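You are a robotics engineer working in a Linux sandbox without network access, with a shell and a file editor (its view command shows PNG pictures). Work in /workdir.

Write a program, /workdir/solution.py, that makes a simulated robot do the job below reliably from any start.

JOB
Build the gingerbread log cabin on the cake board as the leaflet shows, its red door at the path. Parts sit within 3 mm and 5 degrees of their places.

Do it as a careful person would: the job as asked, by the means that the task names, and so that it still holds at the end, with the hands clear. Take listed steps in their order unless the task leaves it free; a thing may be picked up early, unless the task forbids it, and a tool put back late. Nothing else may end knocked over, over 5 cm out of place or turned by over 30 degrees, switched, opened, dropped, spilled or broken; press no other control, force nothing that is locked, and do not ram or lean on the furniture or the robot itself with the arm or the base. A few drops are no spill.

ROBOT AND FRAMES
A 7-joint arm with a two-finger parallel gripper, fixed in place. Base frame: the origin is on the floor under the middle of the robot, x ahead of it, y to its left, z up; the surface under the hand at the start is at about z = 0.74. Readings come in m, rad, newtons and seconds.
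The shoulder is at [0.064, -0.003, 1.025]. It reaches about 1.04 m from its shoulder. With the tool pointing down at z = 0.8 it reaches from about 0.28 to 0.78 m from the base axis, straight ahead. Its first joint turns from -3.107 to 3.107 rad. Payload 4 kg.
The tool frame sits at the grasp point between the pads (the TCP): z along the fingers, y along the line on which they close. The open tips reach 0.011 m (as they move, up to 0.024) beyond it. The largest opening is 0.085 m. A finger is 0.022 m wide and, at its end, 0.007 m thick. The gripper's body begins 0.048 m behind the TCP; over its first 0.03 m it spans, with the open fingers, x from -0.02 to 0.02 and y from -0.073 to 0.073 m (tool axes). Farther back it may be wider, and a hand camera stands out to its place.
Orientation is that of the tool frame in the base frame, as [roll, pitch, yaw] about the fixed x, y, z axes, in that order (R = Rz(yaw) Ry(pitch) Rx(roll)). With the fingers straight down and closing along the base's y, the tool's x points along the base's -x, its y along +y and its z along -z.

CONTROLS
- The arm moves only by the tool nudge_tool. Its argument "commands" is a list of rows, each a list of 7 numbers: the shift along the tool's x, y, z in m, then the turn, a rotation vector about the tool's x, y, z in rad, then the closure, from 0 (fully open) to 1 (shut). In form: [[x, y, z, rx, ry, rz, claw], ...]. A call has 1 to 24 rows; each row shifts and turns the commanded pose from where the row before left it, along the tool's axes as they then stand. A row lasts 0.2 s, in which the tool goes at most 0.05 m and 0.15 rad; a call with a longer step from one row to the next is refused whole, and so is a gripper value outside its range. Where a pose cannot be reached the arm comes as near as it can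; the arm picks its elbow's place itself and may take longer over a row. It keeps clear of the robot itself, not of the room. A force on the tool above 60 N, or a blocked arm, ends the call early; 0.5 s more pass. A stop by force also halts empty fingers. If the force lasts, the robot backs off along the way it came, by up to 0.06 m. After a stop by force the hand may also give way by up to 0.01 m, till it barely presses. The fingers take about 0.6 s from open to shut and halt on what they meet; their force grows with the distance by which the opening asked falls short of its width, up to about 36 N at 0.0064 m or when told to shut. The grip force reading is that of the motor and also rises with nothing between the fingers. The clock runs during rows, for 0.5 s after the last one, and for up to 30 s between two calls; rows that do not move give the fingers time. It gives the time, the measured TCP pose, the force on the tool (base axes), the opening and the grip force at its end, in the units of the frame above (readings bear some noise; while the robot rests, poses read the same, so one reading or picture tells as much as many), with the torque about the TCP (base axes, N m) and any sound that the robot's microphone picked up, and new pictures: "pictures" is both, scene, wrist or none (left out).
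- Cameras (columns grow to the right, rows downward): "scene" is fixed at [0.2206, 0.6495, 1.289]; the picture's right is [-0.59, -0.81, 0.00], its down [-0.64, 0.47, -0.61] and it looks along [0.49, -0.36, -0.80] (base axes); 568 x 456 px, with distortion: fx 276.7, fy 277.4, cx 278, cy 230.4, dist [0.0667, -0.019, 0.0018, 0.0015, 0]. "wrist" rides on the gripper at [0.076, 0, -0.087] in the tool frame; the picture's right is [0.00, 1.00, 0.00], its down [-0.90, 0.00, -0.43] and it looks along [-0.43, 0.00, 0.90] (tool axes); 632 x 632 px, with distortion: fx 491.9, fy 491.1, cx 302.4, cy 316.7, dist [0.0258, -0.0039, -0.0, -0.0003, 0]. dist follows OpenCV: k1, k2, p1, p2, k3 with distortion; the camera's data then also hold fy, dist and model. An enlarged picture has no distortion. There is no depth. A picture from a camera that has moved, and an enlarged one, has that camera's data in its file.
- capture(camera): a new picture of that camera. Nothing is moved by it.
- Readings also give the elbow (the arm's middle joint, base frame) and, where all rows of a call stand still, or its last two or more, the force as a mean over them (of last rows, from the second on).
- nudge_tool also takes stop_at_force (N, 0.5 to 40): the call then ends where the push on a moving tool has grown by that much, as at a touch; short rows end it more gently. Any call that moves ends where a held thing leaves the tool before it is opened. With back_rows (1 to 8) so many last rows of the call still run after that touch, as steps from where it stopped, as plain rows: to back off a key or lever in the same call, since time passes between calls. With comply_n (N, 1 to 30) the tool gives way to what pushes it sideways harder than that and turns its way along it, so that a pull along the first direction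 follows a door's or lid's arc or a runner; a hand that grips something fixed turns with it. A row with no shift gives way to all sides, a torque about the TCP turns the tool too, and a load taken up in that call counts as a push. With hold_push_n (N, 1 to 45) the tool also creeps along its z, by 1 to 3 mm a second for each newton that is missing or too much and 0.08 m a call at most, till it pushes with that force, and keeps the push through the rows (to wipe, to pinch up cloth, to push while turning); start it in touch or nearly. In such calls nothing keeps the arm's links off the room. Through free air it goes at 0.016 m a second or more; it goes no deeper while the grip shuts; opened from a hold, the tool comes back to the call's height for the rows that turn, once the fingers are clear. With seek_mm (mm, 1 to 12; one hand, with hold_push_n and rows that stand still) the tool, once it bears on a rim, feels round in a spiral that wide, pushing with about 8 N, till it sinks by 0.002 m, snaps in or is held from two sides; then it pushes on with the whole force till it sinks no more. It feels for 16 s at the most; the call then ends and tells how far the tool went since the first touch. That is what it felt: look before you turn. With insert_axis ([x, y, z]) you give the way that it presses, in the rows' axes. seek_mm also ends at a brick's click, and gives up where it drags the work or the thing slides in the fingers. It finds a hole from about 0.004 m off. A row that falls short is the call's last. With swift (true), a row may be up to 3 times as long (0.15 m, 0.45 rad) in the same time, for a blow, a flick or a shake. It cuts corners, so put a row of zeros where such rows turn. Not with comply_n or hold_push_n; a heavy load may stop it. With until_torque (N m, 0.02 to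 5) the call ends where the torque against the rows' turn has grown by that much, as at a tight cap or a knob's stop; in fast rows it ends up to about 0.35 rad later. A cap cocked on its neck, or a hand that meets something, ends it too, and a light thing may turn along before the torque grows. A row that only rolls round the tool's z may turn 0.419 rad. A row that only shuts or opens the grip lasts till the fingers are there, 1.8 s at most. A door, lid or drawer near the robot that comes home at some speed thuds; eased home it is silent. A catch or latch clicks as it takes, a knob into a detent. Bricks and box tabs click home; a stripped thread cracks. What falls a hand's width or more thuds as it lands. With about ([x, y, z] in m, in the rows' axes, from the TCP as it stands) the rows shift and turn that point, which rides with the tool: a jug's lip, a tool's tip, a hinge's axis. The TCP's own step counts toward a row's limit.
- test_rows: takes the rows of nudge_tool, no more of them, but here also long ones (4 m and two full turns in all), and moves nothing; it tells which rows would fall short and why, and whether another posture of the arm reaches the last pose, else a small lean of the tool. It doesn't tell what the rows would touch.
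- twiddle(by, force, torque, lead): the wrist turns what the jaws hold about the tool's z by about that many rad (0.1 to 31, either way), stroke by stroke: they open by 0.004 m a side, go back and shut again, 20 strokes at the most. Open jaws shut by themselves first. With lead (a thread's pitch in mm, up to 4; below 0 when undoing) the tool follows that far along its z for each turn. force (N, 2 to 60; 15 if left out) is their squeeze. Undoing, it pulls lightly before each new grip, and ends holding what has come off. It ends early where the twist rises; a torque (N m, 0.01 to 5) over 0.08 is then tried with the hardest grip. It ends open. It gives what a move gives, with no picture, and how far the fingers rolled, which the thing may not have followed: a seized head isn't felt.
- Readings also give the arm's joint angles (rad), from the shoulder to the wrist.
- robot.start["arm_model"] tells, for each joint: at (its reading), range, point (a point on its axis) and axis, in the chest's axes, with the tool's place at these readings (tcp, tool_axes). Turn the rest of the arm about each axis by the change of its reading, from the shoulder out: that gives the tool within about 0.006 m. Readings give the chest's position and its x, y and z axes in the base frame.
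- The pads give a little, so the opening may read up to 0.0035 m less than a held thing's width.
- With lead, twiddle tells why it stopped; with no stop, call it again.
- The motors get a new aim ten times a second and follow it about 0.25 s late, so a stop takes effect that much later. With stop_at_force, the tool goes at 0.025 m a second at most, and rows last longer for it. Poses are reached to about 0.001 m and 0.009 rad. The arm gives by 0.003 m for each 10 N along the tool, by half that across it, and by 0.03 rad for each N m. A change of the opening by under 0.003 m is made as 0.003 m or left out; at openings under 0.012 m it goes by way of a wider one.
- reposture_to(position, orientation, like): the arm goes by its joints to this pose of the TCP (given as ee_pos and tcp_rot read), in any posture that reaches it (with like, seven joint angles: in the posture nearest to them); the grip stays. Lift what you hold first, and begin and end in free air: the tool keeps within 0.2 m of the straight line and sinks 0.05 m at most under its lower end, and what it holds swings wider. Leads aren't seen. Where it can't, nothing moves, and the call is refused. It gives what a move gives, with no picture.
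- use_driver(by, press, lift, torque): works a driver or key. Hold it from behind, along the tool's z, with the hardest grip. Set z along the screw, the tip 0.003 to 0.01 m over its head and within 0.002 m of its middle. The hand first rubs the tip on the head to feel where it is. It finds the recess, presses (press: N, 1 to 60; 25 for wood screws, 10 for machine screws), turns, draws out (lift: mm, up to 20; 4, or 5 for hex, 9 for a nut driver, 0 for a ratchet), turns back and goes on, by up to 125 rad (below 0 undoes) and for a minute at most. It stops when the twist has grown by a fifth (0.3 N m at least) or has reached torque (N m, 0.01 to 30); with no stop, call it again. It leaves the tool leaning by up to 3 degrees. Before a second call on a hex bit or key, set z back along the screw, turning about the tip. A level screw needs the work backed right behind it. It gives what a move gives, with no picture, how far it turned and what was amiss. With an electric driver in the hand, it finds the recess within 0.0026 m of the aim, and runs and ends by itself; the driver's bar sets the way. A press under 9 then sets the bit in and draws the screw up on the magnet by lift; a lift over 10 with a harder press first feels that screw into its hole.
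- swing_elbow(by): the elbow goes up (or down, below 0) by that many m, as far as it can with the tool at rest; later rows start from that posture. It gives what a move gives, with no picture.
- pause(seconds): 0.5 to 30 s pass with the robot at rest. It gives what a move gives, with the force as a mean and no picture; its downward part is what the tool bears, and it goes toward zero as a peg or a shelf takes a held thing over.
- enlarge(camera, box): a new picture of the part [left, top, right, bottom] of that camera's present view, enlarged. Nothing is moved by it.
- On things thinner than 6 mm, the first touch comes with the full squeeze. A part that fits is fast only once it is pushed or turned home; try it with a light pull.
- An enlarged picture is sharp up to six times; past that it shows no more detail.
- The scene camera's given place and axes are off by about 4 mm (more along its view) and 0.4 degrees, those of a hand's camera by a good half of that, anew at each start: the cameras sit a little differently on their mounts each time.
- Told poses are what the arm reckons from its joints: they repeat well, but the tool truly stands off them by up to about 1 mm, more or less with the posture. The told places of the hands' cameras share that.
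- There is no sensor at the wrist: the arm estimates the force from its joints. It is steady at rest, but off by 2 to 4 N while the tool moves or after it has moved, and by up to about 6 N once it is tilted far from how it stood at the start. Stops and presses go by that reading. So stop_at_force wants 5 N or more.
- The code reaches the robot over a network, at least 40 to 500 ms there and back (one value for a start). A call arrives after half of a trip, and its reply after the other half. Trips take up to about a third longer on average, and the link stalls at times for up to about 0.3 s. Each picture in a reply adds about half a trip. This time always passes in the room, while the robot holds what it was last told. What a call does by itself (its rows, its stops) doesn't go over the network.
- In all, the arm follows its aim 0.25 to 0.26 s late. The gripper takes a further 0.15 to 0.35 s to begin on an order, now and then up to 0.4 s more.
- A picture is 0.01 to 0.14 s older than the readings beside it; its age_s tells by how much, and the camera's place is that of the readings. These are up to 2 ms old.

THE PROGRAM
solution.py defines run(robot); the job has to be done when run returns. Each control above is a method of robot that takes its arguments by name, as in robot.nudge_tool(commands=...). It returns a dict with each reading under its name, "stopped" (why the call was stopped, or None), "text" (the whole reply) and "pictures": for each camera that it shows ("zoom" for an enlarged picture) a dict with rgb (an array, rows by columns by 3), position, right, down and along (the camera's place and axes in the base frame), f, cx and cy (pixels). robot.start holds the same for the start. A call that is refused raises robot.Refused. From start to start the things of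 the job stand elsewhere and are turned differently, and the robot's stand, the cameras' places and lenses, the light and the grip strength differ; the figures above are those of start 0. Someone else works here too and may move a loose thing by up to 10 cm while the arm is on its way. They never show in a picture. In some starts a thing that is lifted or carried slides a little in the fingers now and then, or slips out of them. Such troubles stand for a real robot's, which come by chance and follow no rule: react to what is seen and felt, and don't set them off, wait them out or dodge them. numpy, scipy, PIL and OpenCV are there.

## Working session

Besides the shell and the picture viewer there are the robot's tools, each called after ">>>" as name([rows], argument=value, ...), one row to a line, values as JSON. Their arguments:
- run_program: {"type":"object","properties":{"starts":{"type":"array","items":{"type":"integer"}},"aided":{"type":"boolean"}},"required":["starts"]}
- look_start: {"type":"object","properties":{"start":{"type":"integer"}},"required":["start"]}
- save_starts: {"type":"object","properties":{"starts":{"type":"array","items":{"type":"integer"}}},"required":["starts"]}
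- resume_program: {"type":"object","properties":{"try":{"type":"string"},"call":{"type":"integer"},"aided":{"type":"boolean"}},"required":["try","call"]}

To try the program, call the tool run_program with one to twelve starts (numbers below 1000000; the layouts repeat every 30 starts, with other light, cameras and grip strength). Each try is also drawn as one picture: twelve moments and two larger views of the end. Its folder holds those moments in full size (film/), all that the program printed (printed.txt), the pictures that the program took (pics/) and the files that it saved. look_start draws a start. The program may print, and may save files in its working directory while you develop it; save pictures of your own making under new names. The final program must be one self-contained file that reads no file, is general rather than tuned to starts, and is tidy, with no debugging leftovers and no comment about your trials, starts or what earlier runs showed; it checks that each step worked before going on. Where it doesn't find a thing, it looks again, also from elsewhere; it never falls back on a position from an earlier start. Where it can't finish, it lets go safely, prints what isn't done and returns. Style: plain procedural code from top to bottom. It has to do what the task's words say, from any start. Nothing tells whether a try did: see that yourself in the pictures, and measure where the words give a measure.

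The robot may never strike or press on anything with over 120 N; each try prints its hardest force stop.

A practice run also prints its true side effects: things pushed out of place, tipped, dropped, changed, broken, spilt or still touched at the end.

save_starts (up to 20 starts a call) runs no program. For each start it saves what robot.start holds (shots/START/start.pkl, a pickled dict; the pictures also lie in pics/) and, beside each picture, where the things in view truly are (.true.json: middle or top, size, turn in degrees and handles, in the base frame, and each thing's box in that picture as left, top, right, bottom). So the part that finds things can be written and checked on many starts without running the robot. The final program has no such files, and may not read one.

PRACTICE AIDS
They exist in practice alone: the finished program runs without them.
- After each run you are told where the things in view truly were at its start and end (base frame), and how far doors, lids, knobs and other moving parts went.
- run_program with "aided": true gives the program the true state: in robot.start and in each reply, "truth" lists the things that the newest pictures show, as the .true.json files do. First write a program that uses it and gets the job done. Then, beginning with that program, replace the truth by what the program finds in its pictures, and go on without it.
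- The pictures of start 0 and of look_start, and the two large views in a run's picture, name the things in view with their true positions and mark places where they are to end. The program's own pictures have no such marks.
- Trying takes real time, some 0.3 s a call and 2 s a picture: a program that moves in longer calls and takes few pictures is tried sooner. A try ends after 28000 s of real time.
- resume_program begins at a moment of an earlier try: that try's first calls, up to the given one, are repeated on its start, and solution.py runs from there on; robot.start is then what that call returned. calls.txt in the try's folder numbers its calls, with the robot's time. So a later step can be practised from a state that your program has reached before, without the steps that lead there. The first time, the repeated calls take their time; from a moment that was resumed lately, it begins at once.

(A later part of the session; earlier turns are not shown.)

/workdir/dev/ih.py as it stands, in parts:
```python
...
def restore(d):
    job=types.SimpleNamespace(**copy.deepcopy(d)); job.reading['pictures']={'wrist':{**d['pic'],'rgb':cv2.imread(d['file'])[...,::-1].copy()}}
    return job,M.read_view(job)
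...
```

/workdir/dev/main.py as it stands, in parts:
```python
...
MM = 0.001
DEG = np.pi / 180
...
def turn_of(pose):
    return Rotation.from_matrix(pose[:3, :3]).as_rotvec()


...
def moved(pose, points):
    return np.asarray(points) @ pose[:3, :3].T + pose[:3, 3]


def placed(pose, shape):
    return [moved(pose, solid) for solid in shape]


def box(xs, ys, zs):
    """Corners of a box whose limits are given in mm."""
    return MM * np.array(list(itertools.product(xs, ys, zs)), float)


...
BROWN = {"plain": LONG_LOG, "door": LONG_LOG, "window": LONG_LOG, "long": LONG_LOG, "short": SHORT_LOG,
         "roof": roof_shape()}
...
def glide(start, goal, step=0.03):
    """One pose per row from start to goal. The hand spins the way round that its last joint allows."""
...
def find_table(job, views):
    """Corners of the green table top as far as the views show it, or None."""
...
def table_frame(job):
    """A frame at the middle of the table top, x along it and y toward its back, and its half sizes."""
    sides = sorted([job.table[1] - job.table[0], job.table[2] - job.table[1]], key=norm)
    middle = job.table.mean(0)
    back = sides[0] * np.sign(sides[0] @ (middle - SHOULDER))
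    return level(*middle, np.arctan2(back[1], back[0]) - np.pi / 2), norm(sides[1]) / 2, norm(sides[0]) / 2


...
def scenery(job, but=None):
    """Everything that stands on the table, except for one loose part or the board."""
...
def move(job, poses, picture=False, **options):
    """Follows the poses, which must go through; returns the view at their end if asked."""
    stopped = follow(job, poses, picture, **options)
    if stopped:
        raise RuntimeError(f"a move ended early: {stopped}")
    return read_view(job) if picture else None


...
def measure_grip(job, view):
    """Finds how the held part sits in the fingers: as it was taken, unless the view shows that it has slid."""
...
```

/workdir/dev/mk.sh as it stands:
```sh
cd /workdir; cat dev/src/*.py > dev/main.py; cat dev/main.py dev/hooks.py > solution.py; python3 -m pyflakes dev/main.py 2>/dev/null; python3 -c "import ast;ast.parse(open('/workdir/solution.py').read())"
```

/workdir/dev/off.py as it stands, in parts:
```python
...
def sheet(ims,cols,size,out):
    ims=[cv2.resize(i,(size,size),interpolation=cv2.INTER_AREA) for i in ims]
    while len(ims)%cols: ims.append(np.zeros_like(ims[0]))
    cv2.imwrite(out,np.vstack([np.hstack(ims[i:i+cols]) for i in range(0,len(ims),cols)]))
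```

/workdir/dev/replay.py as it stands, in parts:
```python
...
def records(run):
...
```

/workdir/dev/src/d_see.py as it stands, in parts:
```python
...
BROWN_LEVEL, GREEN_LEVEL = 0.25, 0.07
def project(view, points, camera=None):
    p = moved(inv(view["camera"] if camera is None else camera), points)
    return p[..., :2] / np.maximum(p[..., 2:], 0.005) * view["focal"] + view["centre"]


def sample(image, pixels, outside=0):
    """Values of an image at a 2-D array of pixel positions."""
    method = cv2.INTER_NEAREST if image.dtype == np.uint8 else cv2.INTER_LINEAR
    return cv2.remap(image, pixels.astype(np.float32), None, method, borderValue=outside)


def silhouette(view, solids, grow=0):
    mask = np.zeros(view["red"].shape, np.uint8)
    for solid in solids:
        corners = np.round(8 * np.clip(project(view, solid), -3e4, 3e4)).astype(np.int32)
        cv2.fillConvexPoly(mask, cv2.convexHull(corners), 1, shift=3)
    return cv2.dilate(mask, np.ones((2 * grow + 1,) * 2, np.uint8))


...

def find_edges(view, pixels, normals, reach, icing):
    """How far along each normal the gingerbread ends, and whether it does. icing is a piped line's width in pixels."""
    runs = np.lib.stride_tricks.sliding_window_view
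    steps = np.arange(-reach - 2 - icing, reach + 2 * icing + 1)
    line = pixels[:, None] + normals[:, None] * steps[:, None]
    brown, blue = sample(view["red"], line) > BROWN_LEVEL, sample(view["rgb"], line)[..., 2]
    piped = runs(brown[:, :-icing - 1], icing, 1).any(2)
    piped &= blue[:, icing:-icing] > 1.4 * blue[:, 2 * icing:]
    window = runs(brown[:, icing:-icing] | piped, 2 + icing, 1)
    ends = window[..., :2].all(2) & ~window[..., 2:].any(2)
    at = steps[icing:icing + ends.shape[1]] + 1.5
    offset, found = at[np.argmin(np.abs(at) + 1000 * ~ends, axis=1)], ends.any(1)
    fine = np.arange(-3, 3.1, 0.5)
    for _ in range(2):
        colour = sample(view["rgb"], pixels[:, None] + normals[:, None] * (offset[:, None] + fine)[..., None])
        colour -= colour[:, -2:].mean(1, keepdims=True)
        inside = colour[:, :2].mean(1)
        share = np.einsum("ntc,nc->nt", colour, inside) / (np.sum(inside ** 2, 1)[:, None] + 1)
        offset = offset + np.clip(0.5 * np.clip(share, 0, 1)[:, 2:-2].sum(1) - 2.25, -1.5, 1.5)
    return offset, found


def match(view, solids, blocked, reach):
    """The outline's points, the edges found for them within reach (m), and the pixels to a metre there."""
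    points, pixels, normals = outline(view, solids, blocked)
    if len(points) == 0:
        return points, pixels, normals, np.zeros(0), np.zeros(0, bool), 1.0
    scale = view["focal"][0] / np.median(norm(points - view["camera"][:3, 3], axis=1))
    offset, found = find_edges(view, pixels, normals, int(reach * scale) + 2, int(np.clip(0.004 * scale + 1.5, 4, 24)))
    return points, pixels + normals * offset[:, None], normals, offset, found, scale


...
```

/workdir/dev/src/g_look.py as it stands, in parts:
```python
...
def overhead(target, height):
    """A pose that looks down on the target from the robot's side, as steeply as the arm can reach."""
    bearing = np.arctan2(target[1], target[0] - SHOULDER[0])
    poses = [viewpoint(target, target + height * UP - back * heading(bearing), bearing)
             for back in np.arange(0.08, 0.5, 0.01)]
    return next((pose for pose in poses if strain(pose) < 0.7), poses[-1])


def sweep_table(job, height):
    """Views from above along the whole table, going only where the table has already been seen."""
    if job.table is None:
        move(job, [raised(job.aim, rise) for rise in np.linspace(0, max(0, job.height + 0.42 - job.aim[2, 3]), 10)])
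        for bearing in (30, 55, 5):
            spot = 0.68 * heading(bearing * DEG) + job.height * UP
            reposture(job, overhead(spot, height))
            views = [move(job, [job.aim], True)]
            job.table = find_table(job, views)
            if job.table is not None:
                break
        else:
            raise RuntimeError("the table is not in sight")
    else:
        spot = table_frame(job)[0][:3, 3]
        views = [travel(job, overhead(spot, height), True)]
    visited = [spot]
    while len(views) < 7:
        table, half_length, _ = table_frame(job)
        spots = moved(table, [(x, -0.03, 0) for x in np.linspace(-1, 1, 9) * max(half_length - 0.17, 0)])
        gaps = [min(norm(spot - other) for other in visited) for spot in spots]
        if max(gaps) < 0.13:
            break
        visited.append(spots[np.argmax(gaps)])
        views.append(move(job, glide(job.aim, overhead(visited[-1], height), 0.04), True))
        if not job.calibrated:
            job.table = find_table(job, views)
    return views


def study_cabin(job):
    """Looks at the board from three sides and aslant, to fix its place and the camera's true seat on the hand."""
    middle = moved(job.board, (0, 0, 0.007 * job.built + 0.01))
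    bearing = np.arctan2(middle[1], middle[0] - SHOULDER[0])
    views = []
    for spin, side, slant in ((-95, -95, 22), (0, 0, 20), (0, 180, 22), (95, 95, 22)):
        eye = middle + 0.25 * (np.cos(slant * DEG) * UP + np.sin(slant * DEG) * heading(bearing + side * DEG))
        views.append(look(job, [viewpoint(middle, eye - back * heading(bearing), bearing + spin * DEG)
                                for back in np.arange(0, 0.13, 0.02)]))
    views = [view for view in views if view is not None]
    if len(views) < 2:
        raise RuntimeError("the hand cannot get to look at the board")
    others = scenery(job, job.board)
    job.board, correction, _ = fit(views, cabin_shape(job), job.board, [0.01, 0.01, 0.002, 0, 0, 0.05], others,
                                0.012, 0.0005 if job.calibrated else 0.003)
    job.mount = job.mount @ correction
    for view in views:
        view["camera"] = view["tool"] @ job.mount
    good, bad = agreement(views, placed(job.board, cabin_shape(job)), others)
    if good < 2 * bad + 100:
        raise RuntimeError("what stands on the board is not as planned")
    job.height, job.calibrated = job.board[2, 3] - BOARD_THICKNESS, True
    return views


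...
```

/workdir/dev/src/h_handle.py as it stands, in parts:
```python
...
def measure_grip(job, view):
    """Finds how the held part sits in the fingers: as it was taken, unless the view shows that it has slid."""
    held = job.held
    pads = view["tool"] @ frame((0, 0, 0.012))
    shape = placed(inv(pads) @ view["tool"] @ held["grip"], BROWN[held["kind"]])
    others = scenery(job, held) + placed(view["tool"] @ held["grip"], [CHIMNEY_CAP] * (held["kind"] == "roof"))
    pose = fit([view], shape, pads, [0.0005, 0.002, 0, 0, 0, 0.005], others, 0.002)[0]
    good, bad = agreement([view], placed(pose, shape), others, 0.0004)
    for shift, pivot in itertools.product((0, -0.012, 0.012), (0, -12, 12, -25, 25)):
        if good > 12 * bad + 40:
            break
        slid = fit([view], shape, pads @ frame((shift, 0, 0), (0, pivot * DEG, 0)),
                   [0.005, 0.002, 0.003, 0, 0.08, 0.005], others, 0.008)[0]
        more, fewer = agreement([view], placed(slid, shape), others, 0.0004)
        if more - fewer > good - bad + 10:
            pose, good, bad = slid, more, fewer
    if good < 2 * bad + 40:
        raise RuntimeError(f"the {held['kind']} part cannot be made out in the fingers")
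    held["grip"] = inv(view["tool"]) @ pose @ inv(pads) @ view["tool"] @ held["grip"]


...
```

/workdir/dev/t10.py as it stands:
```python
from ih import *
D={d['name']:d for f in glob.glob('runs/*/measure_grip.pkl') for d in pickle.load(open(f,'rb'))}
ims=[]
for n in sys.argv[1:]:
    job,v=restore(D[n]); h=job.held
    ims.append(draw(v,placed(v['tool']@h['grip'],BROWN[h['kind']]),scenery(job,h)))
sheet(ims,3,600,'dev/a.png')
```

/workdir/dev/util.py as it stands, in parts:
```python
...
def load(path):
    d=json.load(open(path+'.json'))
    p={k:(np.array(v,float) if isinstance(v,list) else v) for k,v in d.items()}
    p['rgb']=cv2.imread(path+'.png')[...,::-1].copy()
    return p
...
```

```bash
cd /workdir; for s in 0 1 2 5; do echo "--- $s"; grep -v "changes\|picked\|cabin \[\|== next" runs/013_start$s/log.txt | cut -c1-150 | sed 's/ force \[.*//' | head -30; done
```

```text
--- 0
[  8/p 6   15s] study 3 views board [573.7 313.2 751. ]mm [  0.    0.  -54.5]deg mount [ 0.   1.1 -2.3]mm [-0.2  0.1 -0.1]deg 1383/2(t0.11)
[ 10/p 8   27s] survey built 0 roof [744.5 169.4] 37; plain [641.5  78.7] 119; window [458.1 502.2] 161; door [383.2 453.3] 139; window [325.2 428.6] 
[ 17/p11   40s]   in hand [0.  0.3 0. ]mm [-0. -0.  0.]deg 161/0(t0.21) TRUE [ 0.1 -0.3  1.2] tilt 0
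[ 19/p11   42s]   lowered to 0.2 off [ 0.5 -0.1]
[ 30/p15   59s]   in hand [ 0.   0.3 -1.4]mm [-0.  -1.6  0.1]deg 72/116(t0.24) 81/101(t0.14) 73/134(t0.11) TRUE [ 1.5 -0.2  2.9] tilt 0
[ 32/p15   62s]   lowered to -0.1 off [0.3 0.4]
[ 42/p19   77s]   in hand [ 0.1  0.3 -0. ]mm [ 0. -0.  0.]deg 47/104(t0.27) 61/68(t0.17) 116/26(t0.20) TRUE [ 1.3 -0.5  0.9] tilt 0
[ 44/p19   80s]   lowered to -0.1 off [ 0.1 -0.2]
[ 53/p23   93s]   in hand [-0.3  0.3 -0.1]mm [-0.   0.   0.1]deg 129/6(t0.27) TRUE [ 1.2  0.1 -0.5] tilt 0
[ 55/p23   97s]   lowered to 2.0 off [0.2 0.2]
[ 65/p27  114s] RAISED in measure_grip : the window part cannot be made out in the fingers
[ 65/p27  114s] end
--- 1
[  9/p 7   16s] study 3 views board [528.8 348.9 751.3]mm [  0.    0.  -50.5]deg mount [-0.5  1.9 -0.5]mm [ 0.2 -0.1 -0. ]deg 1393/0(t0.13)
[ 12/p10   28s] survey built 0 roof [720.1 175.5] 158; window [294.9 470.4] 160; plain [644.9  82.5] 138; window [380.3 625.7] 87; door [343.3 533.9] 
[ 19/p13   40s]   in hand [ 0.1  0.2 -3.2]mm [ 0.   1.1 -0.1]deg 127/13(t0.34) 138/0(t0.22) TRUE [-0.5  0.3  1. ] tilt 0
[ 21/p13   42s]   lowered to 0.9 off [0.8 0.2]
[ 31/p17   58s]   in hand [-0.3 -0.1  1.7]mm [-0.   9.6 -0.1]deg 79/106(t0.06) 148/25(t0.15) 80/105(t0.09) TRUE [ 1.8  0.6 -4.1] tilt 0
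[ 33/p17   60s] STOPPED stopped in row 11:
[ 33/p17   60s]   lowered to 9.9 off [ 1.6 -1. ]
[ 34/p17   61s] RAISED in seat : the door part cannot be put down as it is held
[ 34/p17   61s] end
--- 2
[  8/p 6   15s] study 3 views board [563.2 239.5 751.2]mm [  0.    0.  -52.2]deg mount [-0.7 -0.2 -4.7]mm [-0.  -0.1  0. ]deg 1379/3(t0.16)
[ 10/p 7   21s] survey built 0 roof [839.5  27.8] 137; plain [660.5  37.7] 147; door [453.5 409.1] 12; short [773.4 -95.9] 164
[ 17/p10   32s]   in hand [-0.2  0.6 -0. ]mm [ 0.  0. -0.]deg 138/1(t0.16) TRUE [-0.4 -1.1  0.9] tilt 0
[ 19/p10   34s]   lowered to -0.2 off [0.2 0.3]
[ 23/p12   40s] RAISED in pick : things round the door part are not where they were
[ 29/p18   52s] study 3 views board [563.  239.6 751.3]mm [  0.    0.  -52.2]deg mount [-0.6 -0.3 -4.7]mm [-0.  -0.1  0. ]deg 1740/23(t0.13)
[ 29/p18   53s] survey built 1 roof [839.2  28.8] 137; door [453.  410.2] 11; short [773. -96.] 164
[ 30/p19   56s] RAISED in pick : things round the door part are not where they were
[ 36/p25   67s] joints [0.049, 0.881, -0.932, 1.26, 0.709, 1.333, 1.143]
[ 36/p25   68s] study 3 views board [563.  239.5 751.1]mm [  0.    0.  -52.2]deg mount [-0.5 -0.4 -4.6]mm [-0.  -0.1  0. ]deg 1750/14(t0.14)
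[ 36/p25   69s] survey built 1 roof [839.6  28.9] 137; door [453.5 410.6] 11; short [773.5 -96.1] 164
[ 37/p26   72s] RAISED in pick : things round the door part are not where they were
[ 43/p32   83s] joints [-0.002, 0.942, -1.086, 1.265, 0.833, 1.393, 1.075]
[ 43/p32   83s] study 3 views board [562.8 239.6 751.1]mm [  0.    0.  -52.2]deg mount [-0.5 -0.4 -4.6]mm [-0.  -0.1  0. ]deg 1745/18(t0.14)
[ 43/p32   85s] survey built 1 roof [839.   28.9] 137; door [452.7 409.6] 11; short [772.9 -96.2] 164
[ 44/p33   88s] RAISED in pick : things round the door part are not where they were
[ 44/p33   88s] end
--- 5
[  1/p 0    1s] joints [2.178, -0.654, 1.382, 1.29, 0.686, 1.906, 2.56]
[ 10/p 8   18s] study 3 views board [500.6 298.  752.1]mm [  0.    0.  -40.4]deg mount [ 0.9  1.2 -2.2]mm [ 0.3 -0.2 -0.2]deg 1397/4(t0.11)
[ 12/p10   32s] survey built 0 roof [675.1 139.5] 21; window [197. 432.] 140; plain [523.4  93.5] 145; window [457.9 606.4] 105; door [316.5 417. ] 15
[ 19/p13   44s]   in hand [-0.1  0.   0. ]mm [ 0.  -0.   0.1]deg 134/1(t0.17) TRUE [-0.2  0.2  0.2] tilt 0
[ 21/p13   47s]   lowered to 0.2 off [0.1 0.2]
[ 31/p17   62s] RAISED in measure_grip : the door part cannot be made out in the fingers
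[ 31/p17   62s] end
```

```bash
cd /workdir && rm runs/01[12]*/measure_grip.pkl; python3 dev/ih.py measure_grip runs/013_start{0,2} >/dev/null & python3 dev/ih.py measure_grip runs/013_start{1,5} > /dev/null; wait
python3 dev/t10.py 013_start0/p15 013_start0/p19 013_start0/p27 013_start1/p13 013_start1/p17 013_start5/p17
python3 - <<'EOF'
import sys; sys.path.insert(0,'dev')
from replay import *
rec=records('runs/013_start2')
f={r['pictures']['wrist']['k']:r['pictures']['wrist']['file'] for n,kw,r in rec if 'wrist' in r['pictures']}
sheet([cv2.imread(f[k]) for k in (1,2,3,12)],4,400,'dev/b.png')
EOF
```

```text
(no output)
```

View /workdir/dev/a.png

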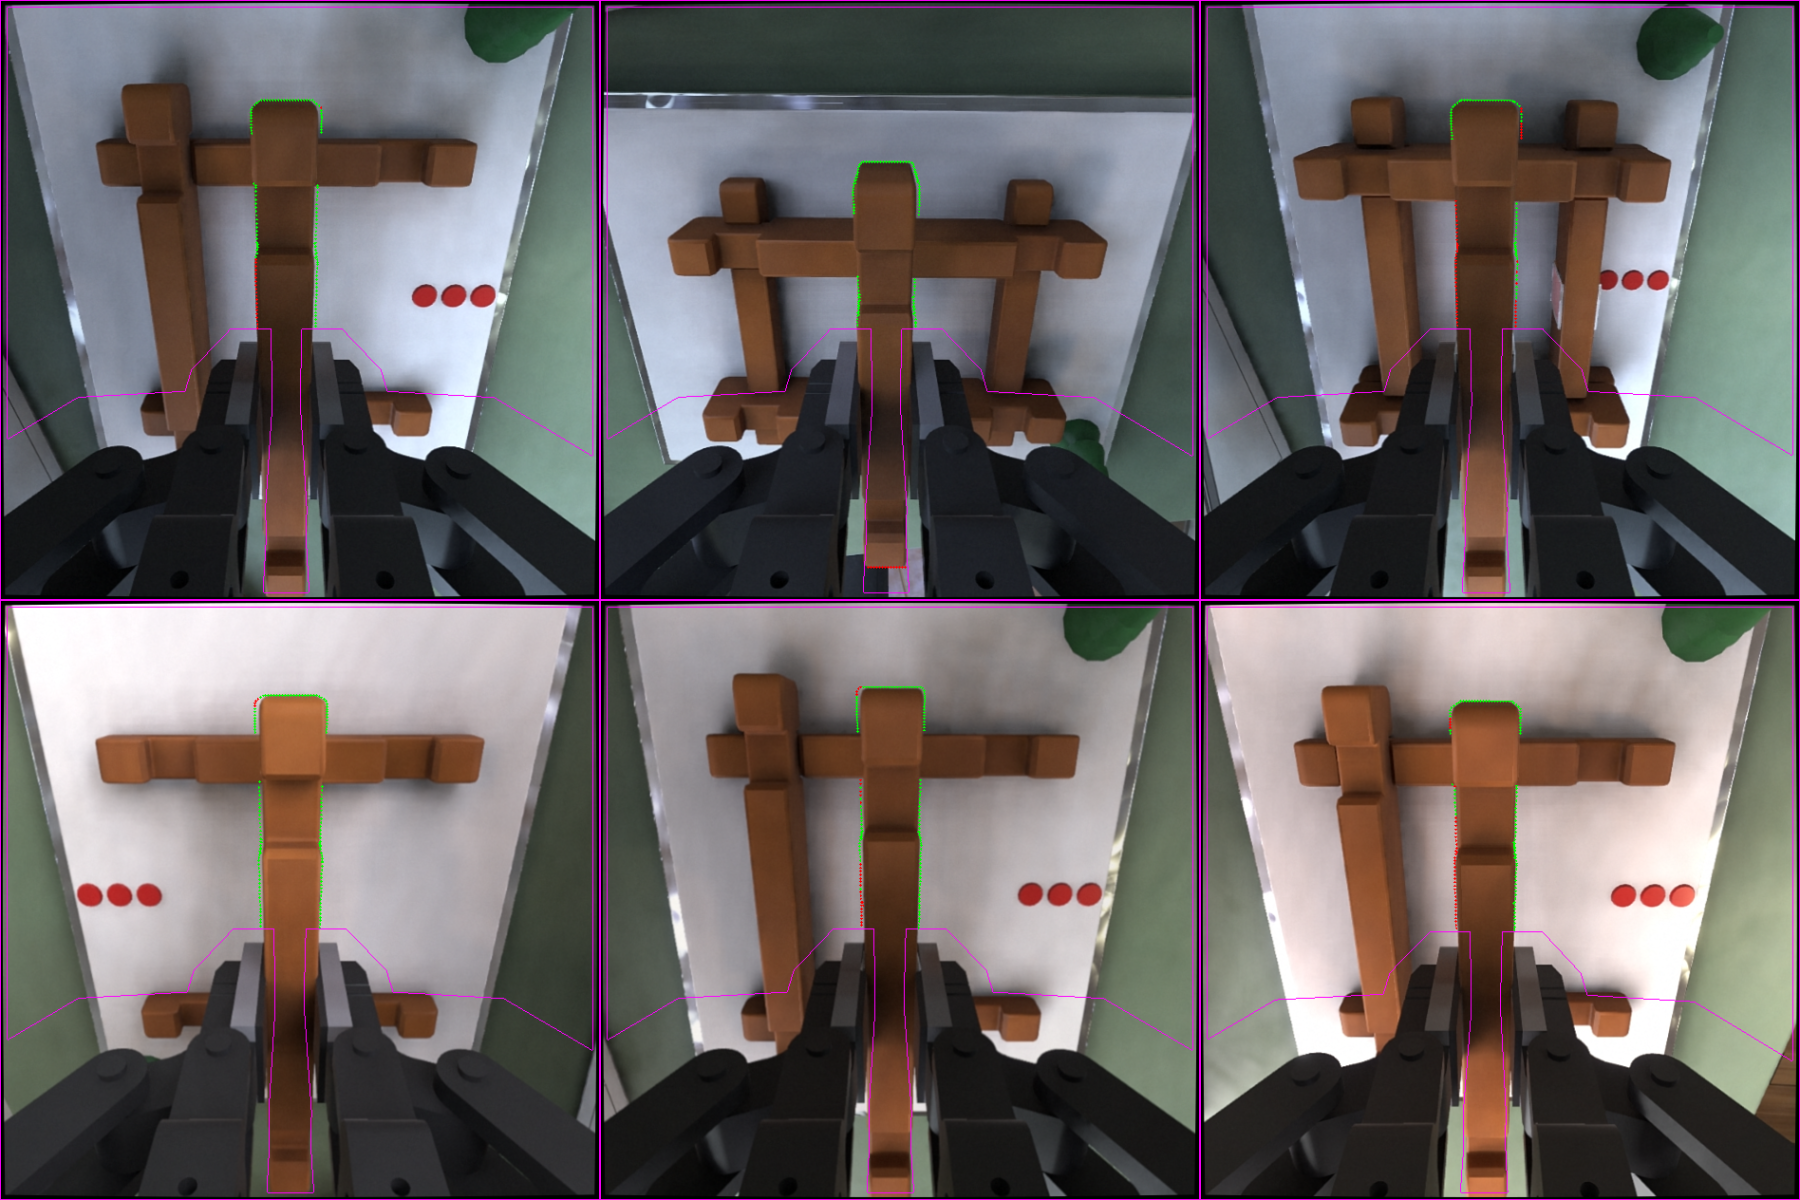

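View /workdir/dev/b.png

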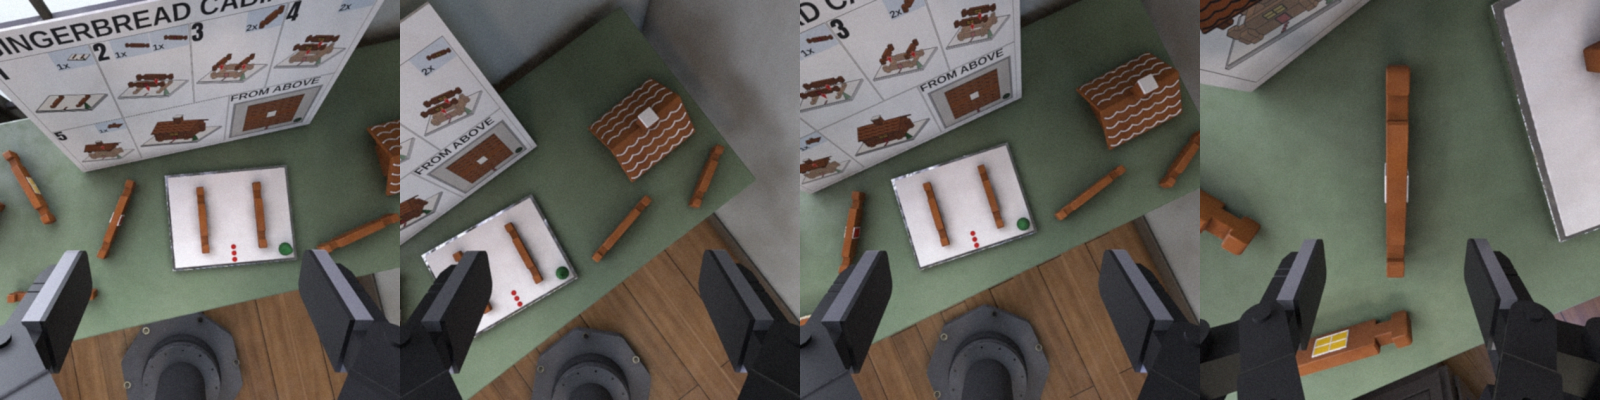

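```bash
cd /workdir && cat > dev/t13.py <<'EOF'
from ih import *
np.set_printoptions(precision=2,suppress=True,linewidth=220)
D={d['name']:d for f in glob.glob('runs/*/measure_grip.pkl') for d in pickle.load(open(f,'rb'))}
for n,row in (('013_start0/p27',300),('013_start5/p17',300),('013_start1/p17',310)):
    job,v=restore(D[n]); h=job.held
    c=268 if n[9]=='0' else 272
    print(n); print(v['rgb'][row,c-14:c+14].T.astype(int)); print(v['red'][row,c-14:c+14])
    S=placed(v['tool']@h['grip'],BROWN[h['kind']])
    pts,e,nr,off,ok,sc=match(v,S,silhouette(v,scenery(job,h)),0.0008); px=project(v,pts)
    i=np.argmin(norm(px-(c,row),axis=1)); print(px[i],off[i],ok[i],sc)
EOF
python3 dev/t13.py
```

```text
013_start0/p27
[[133 134 134 137 138 140 143 144 144 142 146 145 143 150 142  82  68  71  69  67  73  73  72  73  74  76  74  73]
 [130 132 131 136 137 139 142 144 146 143 145 146 145 149 135  67  46  45  44  43  48  47  47  48  48  51  50  49]
 [141 144 144 149 151 154 156 158 160 158 160 160 159 163 142  63  33  29  27  26  31  30  30  31  32  35  32  33]]
[ 0.02  0.02  0.02  0.01  0.    0.    0.01  0.   -0.01 -0.01 -0.   -0.   -0.    0.01  0.06  0.16  0.31  0.4   0.42  0.41  0.41  0.4   0.4   0.4   0.4   0.39  0.38  0.38]
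[269.29 301.15] 0.5928168296813965 False 4787.762140685277
013_start5/p17
[[192 193 196 196 197 197 199 199 196 199 204 201 115 107 108 103 101 115 115 113 116 118 119 117 119 119 119 118]
 [175 175 177 178 180 180 180 180 178 180 184 175  79  64  64  60  55  68  68  66  67  68  70  68  70  69  69  69]
 [173 174 175 176 177 178 179 178 175 178 180 166  64  43  39  34  30  42  40  39  39  42  42  40  42  42  43  42]]
[0.09 0.09 0.09 0.09 0.09 0.09 0.09 0.09 0.09 0.1  0.11 0.16 0.3  0.45 0.51 0.53 0.54 0.52 0.52 0.52 0.52 0.53 0.52 0.52 0.52 0.52 0.52 0.52]
[268.16 300.47] -1.5075651407241821 False 4802.93516177391
013_start1/p17
[[148 147 148 149 151 154 156 157 160 159 160 158 158 157 157 155 155 157 152 114  77  75  75  74  77  78  78  78]
 [139 139 140 141 143 145 146 147 151 150 150 148 148 148 149 148 146 148 141  99  56  47  43  43  45  46  45  46]
 [140 140 141 142 144 146 148 149 152 152 152 150 150 150 151 149 148 149 141  96  47  32  25  24  25  25  25  26]]
[0.06 0.06 0.06 0.05 0.06 0.06 0.06 0.06 0.06 0.06 0.06 0.06 0.06 0.06 0.05 0.05 0.06 0.06 0.08 0.14 0.27 0.42 0.5  0.51 0.51 0.51 0.51 0.51]
[274.33 310.77] -2.7357003688812256 False 4828.895424905983
```

```bash
cd /workdir && python3 - <<'EOF'
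p='dev/src/d_see.py'; s=open(p).read()
a=s.index("def find_edges"); b=s.index("    fine = np.arange(-3")
s=s[:a]+'''def find_edges(view, pixels, normals, reach, icing):
    """How far along each normal the gingerbread ends, and whether it does.

    icing is the width in pixels of the lines piped on it, which count as part of it; 0 if there are none.
    """
    runs = np.lib.stride_tricks.sliding_window_view
    gap = max(icing, 4)
    steps = np.arange(-reach - 2 - gap, reach + 2 * gap + 1)
    line = pixels[:, None] + normals[:, None] * steps[:, None]
    brown, blue = sample(view["red"], line) > BROWN_LEVEL, sample(view["rgb"], line)[..., 2]
    piped = runs(brown[:, :-gap - 1], gap, 1).any(2) & (blue[:, gap:-gap] > 1.4 * blue[:, 2 * gap:]) & (icing > 0)
    window = runs(brown[:, gap:-gap] | piped, 2 + gap, 1)
    ends = window[..., :2].all(2) & ~window[..., 2:].any(2)
    at = steps[gap:gap + ends.shape[1]] + 1.5
    offset, found = at[np.argmin(np.abs(at) + 1000 * ~ends, axis=1)], ends.any(1)
'''+s[b:]
s=s.replace('''    offset, found = find_edges(view, pixels, normals, int(reach * scale) + 2, int(np.clip(0.004 * scale + 1.5, 4, 24)))
''','''    roofed = max(np.ptp(solid[:, 2]) for solid in solids) > 0.045
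    offset, found = find_edges(view, pixels, normals, int(reach * scale) + 2, roofed * int(min(0.004 * scale + 1.5, 24)))
''')
open(p,'w').write(s)
p='dev/src/g_look.py'; s=open(p).read()
a=s.index("    visited = [spot]"); b=s.index("def study_cabin")
s=s[:a]+'''    visited = [spot]
    while len(views) < 7:
        table, half_length, half_depth = table_frame(job)
        wanted = box(np.linspace(-1, 1, 15) * (half_length + 0.04) / MM, (0.7 * half_depth / MM, -0.7 * half_depth / MM), (0,))
        seen = [sample(cv2.dilate(view["hidden"], np.ones((31, 31), np.uint8)), project(view, moved(table, wanted))[None], 1)[0] == 0
                for view in views]
        limit = max(half_length - 0.17, 0)
        spots = [moved(table, (np.clip(x, -limit, limit), -0.03, 0)) for x in wanted[~np.any(seen, 0), 0]]
        gap, spot = max(((min(norm(spot - other) for other in visited), spot) for spot in spots),
                        key=lambda option: option[0], default=(0, None))
        if gap < 0.07:
            break
        visited.append(spot)
        views.append(move(job, glide(job.aim, overhead(spot, height), 0.04), True))
        if not job.calibrated:
            job.table = find_table(job, views)
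    return views


'''+s[b:]
open(p,'w').write(s)
EOF
cat > dev/t14.py <<'EOF'
from ih import *
np.set_printoptions(precision=1,suppress=True,linewidth=220)
D={d['name']:d for f in sorted(glob.glob('runs/*/measure_grip.pkl')) for d in pickle.load(open(f,'rb'))}
ag=M.agreement; ft=M.fit; L=[]
def agreement(*a,**k):
    r=ag(*a,**k); L.append(f"{r[0]}/{r[1]}"); return r
def fit(*a,**k):
    r=ft(*a,**k); L.append(f"t{r[2]*1000:.2f}"); return r
M.agreement=agreement; M.fit=fit
for n in D:
    if len(sys.argv)>1 and not any(a in n for a in sys.argv[1:]): continue
    job,v=restore(D[n]); g=job.held['grip'].copy(); L.clear()
    try: M.measure_grip(job,v); e=inv(g)@job.held['grip']; print(n,job.held['kind'],e[:3,3]*1000,turn_of(e)/DEG,' '.join(L[:6]),len(L))
    except RuntimeError as x: print(n,x,L[:6])
EOF
python3 dev/t14.py; sh dev/mk.sh
```

```text
013_start0/p11 plain [0.  0.3 0. ] [-0. -0.  0.] t0.21 161/0 2
013_start0/p15 door [0.2 0.3 0. ] [-0.  -0.   0.1] t0.22 129/6 2
013_start0/p19 short [-0.   0.3  0. ] [ 0. -0.  0.] t0.22 121/0 2
013_start0/p23 short [-0.3  0.3 -0.1] [-0.   0.   0.1] t0.27 130/5 2
013_start0/p27 window [0.1 0.4 0. ] [ 0.  0. -0.] t0.20 125/3 2
013_start1/p13 plain [ 0.1  0.2 -3.2] [ 0.   1.1 -0.1] t0.34 127/13 t0.22 138/0 4
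013_start1/p17 door [ 0.  -0.2 -2.1] [ 0.   1.4 -0.1] t0.39 139/12 t0.24 151/6 4
013_start2/p10 plain [-0.2  0.6 -0. ] [ 0.  0. -0.] t0.16 138/1 2
013_start5/p13 plain [-0.1  0.   0. ] [ 0.  -0.   0.1] t0.17 134/1 2
013_start5/p17 door [ 0.1 -0.2  0. ] [-0.  -0.   0.1] t0.19 135/3 2
```

```bash
cd /workdir && sed -i 's/if good > 12 \* bad + 40:/if good > 5 * bad + 40:/' dev/src/h_handle.py && sh dev/mk.sh && cat > dev/show.sh <<'EOF'
# show.sh RUN starts... : short logs
r=$1; shift
for s in "$@"; do echo "--- $s"; grep -v "changes\|picked\|cabin \[\|== next.*final\|lowered to -\?[0-2]\.\|joints\|study\|in hand \[ \?-\?0\.[0-9]* *-\?0\.[0-9]* *-\?0\.[0-9 ]*\]mm.*tilt [01]$" /workdir/runs/${r}_start$s/log.txt | cut -c1-${W:-150} | sed 's/ force \[.*//' | head -${N:-24}; done
EOF
```

```text
(no output)
```

>>> run_program(starts=[0,1,2,5,6,8], aided=true)

```text
start 0: the program ran to its end; ended at 295 s after 91 calls; force stops 0; side effects: gc roof is still touched; picture: runs/014_start0/film.png
truly, at the start (base frame, m): cake board middle [0.574, 0.313, 0.764], turned -55.0 degrees; door log middle [0.384, 0.454, 0.754], turned -41.0 degrees; long log middle [0.642, 0.079, 0.754], turned 119.0 degrees; short log middle [0.35, 0.587, 0.754], turned -12.0 degrees; window log middle [0.326, 0.429, 0.754], turned -45.0 degrees; short log middle [0.829, 0.049, 0.754], turned 64.0 degrees; window log middle [0.459, 0.502, 0.754], turned 161.0 degrees; cabin roof middle [0.745, 0.169, 0.784], turned 37.0 degrees; cabin leaflet middle [0.712, 0.43, 0.888], turned -45.0 degrees
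truly, at the end (base frame, m): cake board middle [0.574, 0.313, 0.764], turned -55.0 degrees; door log middle [0.545, 0.293, 0.766], turned 125.0 degrees; long log middle [0.604, 0.334, 0.766], turned -54.0 degrees; window log middle [0.545, 0.293, 0.794], turned 125.0 degrees; short log middle [0.603, 0.273, 0.78], turned 35.0 degrees; window log middle [0.603, 0.335, 0.794], turned -55.0 degrees; cabin roof middle [0.533, 0.373, 0.872], turned -55.0 degrees; cabin leaflet middle [0.712, 0.43, 0.888], turned -45.0 degrees
the roof part cannot be made out in the fingers

start 1: the program ran to its end; ended at 255 s after 91 calls; force stops 0; side effects: gc roof is still touched; picture: runs/014_start1/film.png
truly, at the start (base frame, m): cake board middle [0.529, 0.349, 0.764], turned -50.0 degrees; door log middle [0.343, 0.534, 0.754], turned -47.0 degrees; long log middle [0.645, 0.083, 0.754], turned 138.0 degrees; short log middle [0.203, 0.566, 0.754], turned 6.0 degrees; window log middle [0.295, 0.47, 0.754], turned -20.0 degrees; short log middle [0.785, 0.001, 0.754], turned -10.0 degrees; window log middle [0.38, 0.625, 0.754], turned 87.0 degrees; cabin roof middle [0.72, 0.175, 0.784], turned -22.0 degrees
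truly, at the end (base frame, m): cake board middle [0.529, 0.349, 0.764], turned -50.0 degrees; door log middle [0.502, 0.326, 0.766], turned 129.0 degrees; long log middle [0.557, 0.372, 0.766], turned -51.0 degrees; short log middle [0.498, 0.388, 0.78], turned 39.0 degrees; window log middle [0.558, 0.372, 0.794], turned 129.0 degrees; short log middle [0.561, 0.311, 0.78], turned 39.0 degrees; window log middle [0.501, 0.327, 0.794], turned -50.0 degrees; cabin roof middle [0.575, 0.295, 0.873], turned 129.0 degrees; cabin leaflet middle [0.68, 0.466, 0.888], turned -45.0 degrees
the roof part cannot be made out in the fingers

start 2: the program ran to its end; ended at 351 s after 117 calls; force stops 0; side effects: none; picture: runs/014_start2/film.png
truly, at the start (base frame, m): cake board middle [0.562, 0.239, 0.764], turned -52.0 degrees; door log middle [0.452, 0.406, 0.754], turned -168.0 degrees; long log middle [0.659, 0.037, 0.754], turned -33.0 degrees; short log middle [0.307, 0.594, 0.754], turned 1.0 degrees; window log middle [0.284, 0.425, 0.754], turned -56.0 degrees; short log middle [0.771, -0.098, 0.754], turned 165.0 degrees; window log middle [0.416, 0.565, 0.754], turned -116.0 degrees; cabin roof middle [0.837, 0.027, 0.784], turned 137.0 degrees; cabin leaflet middle [0.677, 0.398, 0.888], turned -45.0 degrees
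truly, at the end (base frame, m): cake board middle [0.563, 0.239, 0.764], turned -52.0 degrees; door log middle [0.534, 0.218, 0.766], turned 128.0 degrees; long log middle [0.591, 0.262, 0.766], turned 128.0 degrees; short log middle [0.533, 0.28, 0.78], turned 37.0 degrees; window log middle [0.592, 0.262, 0.794], turned 127.0 degrees; short log middle [0.594, 0.2, 0.78], turned -142.0 degrees; window log middle [0.535, 0.219, 0.794], turned 127.0 degrees; cabin roof middle [0.563, 0.24, 0.838], turned 127.0 degrees; cabin leaflet middle [0.677, 0.398, 0.888], turned -45.0 degrees
a move ended early: stopped in row 10: the held thing left the tool; the commanded pose is now the measured one
the cabin does not stand as expected

start 5: the program ran to its end; ended at 282 s after 90 calls; force stops 0; side effects: gc roof is still touched; picture: runs/014_start5/film.png
truly, at the start (base frame, m): cake board middle [0.501, 0.299, 0.764], turned -40.0 degrees; door log middle [0.316, 0.417, 0.754], turned -24.0 degrees; long log middle [0.524, 0.093, 0.754], turned -35.0 degrees; short log middle [0.334, 0.56, 0.754], turned -143.0 degrees; window log middle [0.198, 0.432, 0.754], turned 140.0 degrees; short log middle [0.766, -0.003, 0.754], turned 112.0 degrees; window log middle [0.458, 0.608, 0.754], turned 105.0 degrees; cabin roof middle [0.675, 0.139, 0.784], turned 21.0 degrees
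truly, at the end (base frame, m): cake board middle [0.501, 0.299, 0.764], turned -40.0 degrees; door log middle [0.478, 0.271, 0.766], turned 140.0 degrees; long log middle [0.524, 0.326, 0.766], turned 140.0 degrees; window log middle [0.524, 0.327, 0.794], turned -40.0 degrees; short log middle [0.539, 0.267, 0.78], turned -130.0 degrees; window log middle [0.479, 0.271, 0.794], turned -40.0 degrees; cabin roof middle [0.447, 0.343, 0.877], turned -40.0 degrees; cabin leaflet middle [0.683, 0.384, 0.888], turned -47.0 degrees
the roof part cannot be made out in the fingers

start 6: the program ran to its end; ended at 248 s after 89 calls; force stops 0; side effects: gc roof is still touched; picture: runs/014_start6/film.png
truly, at the start (base frame, m): cake board middle [0.531, 0.214, 0.764], turned -41.0 degrees; door log middle [0.337, 0.333, 0.754], turned -50.0 degrees; long log middle [0.634, 0.011, 0.754], turned 148.0 degrees; short log middle [0.203, 0.504, 0.754], turned -103.0 degrees; window log middle [0.266, 0.35, 0.754], turned -48.0 degrees; short log middle [0.837, -0.028, 0.754], turned 10.0 degrees; window log middle [0.338, 0.396, 0.754], turned -38.0 degrees; cabin roof middle [0.723, 0.078, 0.784], turned -46.0 degrees; cabin leaflet middle [0.631, 0.373, 0.888], turned -44.0 degrees
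truly, at the end (base frame, m): cake board middle [0.531, 0.214, 0.764], turned -41.0 degrees; door log middle [0.508, 0.187, 0.766], turned 139.0 degrees; long log middle [0.555, 0.242, 0.766], turned -41.0 degrees; short log middle [0.493, 0.247, 0.78], turned -131.0 degrees; window log middle [0.508, 0.188, 0.794], turned 139.0 degrees; short log middle [0.569, 0.182, 0.78], turned 49.0 degrees; window log middle [0.555, 0.241, 0.794], turned 139.0 degrees; cabin roof middle [0.479, 0.261, 0.877], turned -41.0 degrees; cabin leaflet middle [0.631, 0.373, 0.888], turned -44.0 degrees
the roof part cannot be made out in the fingers

start 8: the program ran to its end; ended at 258 s after 92 calls; force stops 0; side effects: gc roof is still touched; picture: runs/014_start8/film.png
truly, at the start (base frame, m): cake board middle [0.63, 0.203, 0.764], turned -47.0 degrees; door log middle [0.447, 0.362, 0.754], turned 117.0 degrees; long log middle [0.717, -0.005, 0.754], turned -63.0 degrees; short log middle [0.338, 0.458, 0.754], turned 87.0 degrees; window log middle [0.39, 0.282, 0.754], turned -11.0 degrees; short log middle [0.839, -0.091, 0.754], turned 139.0 degrees; window log middle [0.525, 0.524, 0.754], turned 162.0 degrees; cabin roof middle [0.939, 0.005, 0.784], turned 106.0 degrees; cabin leaflet middle [0.748, 0.324, 0.888], turned -45.0 degrees
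truly, at the end (base frame, m): cake board middle [0.63, 0.203, 0.764], turned -47.0 degrees; door log middle [0.604, 0.178, 0.766], turned -46.0 degrees; long log middle [0.656, 0.228, 0.766], turned 134.0 degrees; short log middle [0.596, 0.24, 0.78], turned 44.0 degrees; window log middle [0.656, 0.228, 0.794], turned 133.0 degrees; short log middle [0.665, 0.167, 0.78], turned -136.0 degrees; window log middle [0.605, 0.179, 0.794], turned 133.0 degrees; cabin roof middle [0.58, 0.156, 0.876], turned 134.0 degrees; cabin leaflet middle [0.748, 0.324, 0.888], turned -45.0 degrees
the roof part cannot be made out in the fingers
```

```bash
cd /workdir; sh dev/show.sh 014 0 1 2 5 6 8
```

```text
--- 0
[ 12/p10   38s] survey built 0 roof [744.3 169.5] 37; plain [641.5  78.6] 119; window [458.2 501.9] 161; door [383.1 452.9] 139; window [325.1 428.1] 
[ 91/p37  160s] RAISED in measure_grip : the roof part cannot be made out in the fingers
[ 91/p37  160s] end
--- 1
[ 12/p10   35s] survey built 0 roof [720.2 175.6] 158; window [294.5 470.4] 160; plain [645.   82.7] 138; window [379.7 625.6] 87; door [342.9 533.9] 
[ 91/p37  150s] RAISED in measure_grip : the roof part cannot be made out in the fingers
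[ 91/p37  150s] end
--- 2
[ 12/p10   33s] survey built 0 roof [839.4  27.6] 137; window [283.5 425.8] 124; plain [660.4  37.4] 147; window [416.5 565.2] 64; door [452.5 406.3] 
[ 32/p17   62s]   lowered to 3.1 off [0.5 0.2]
[ 41/p21   76s]   in hand [ 0.1 -0.4 -3. ]mm [-0.   0.1  0.1]deg 109/19(t0.31) 125/0(t0.22) TRUE [-0.2  0.7  0.4] tilt 1
[ 66/p29  113s]   lowered to 4.3 off [0.3 0.4]
[ 70/p30  120s]   lowered to 4.1 off [0.3 0.4]
[ 72/p31  123s]   in hand [-0.3 -0.  -3.5]mm [-0.  -0.4  0. ]deg 116/17(t0.39) 144/2(t0.24) TRUE [ 0.1 -0.1  0.2] tilt 1
[ 83/p34  137s] STOPPED stopped in row 10: the held thing left the tool [-0.2, -0.5, -0.3] 0.0086
[ 83/p34  137s] RAISED in move : a move ended early: stopped in row 10: the held thing left the tool; the commanded pose is now the measured one
[ 89/p40  150s] survey built 5 roof [838.8  28.2] 137; window [415.7 458.3] 38
[106/p47  175s]   in hand [-1.4  0.2 -4.9]mm [-0.   0.2 -0. ]deg 123/182(t0.24) 129/115(t0.23) 109/243(t0.25) TRUE [1.7 0.6 5.6] tilt 0
[111/p48  181s] RAISED in sight_cabin : the cabin does not stand as expected
[117/p54  193s] survey built 7 
[117/p54  193s] end
--- 5
[ 12/p10   39s] survey built 0 roof [674.9 137.9] 21; plain [523.5  92.2] 145; window [198.  431.6] 140; door [316.7 416.5] 156; window [457.8 607.1] 
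[ 90/p37  157s] RAISED in measure_grip : the roof part cannot be made out in the fingers
[ 90/p37  157s] end
--- 6
[ 12/p10   35s] survey built 0 roof [723.1  78.7] 134; door [336.9 333. ] 130; window [265.8 350.1] 132; window [338.3 396.3] 142; plain [634.1  11.2]
[ 89/p37  145s] RAISED in measure_grip : the roof part cannot be made out in the fingers
[ 89/p37  145s] end
--- 8
[ 13/p10   35s] survey built 0 roof [943.2   5.8] 106; window [390.1 282.7] 169; door [447.1 363.5] 117; plain [718.1  -4.6] 117; window [526.  525.3]
[ 92/p37  141s] RAISED in measure_grip : the roof part cannot be made out in the fingers
[ 92/p37  141s] end
```

```bash
cd /workdir && cat > dev/par.sh <<'EOF'
# par.sh FN runs... : collect states at FN
fn=$1; shift; printf '%s\n' "$@" | OMP_NUM_THREADS=1 OPENBLAS_NUM_THREADS=1 xargs -P2 -n1 python3 /workdir/dev/ih.py $fn >/dev/null
EOF
rm runs/013*/measure_grip.pkl; time sh dev/par.sh measure_grip runs/014_start{0,1,2,5,6,8}
python3 dev/t10.py 014_start0/p37 014_start1/p37 014_start2/p47 014_start5/p37 014_start6/p37 014_start8/p37
```

```text
real	0m43.140s
user	1m19.164s
sys	0m1.100s
```

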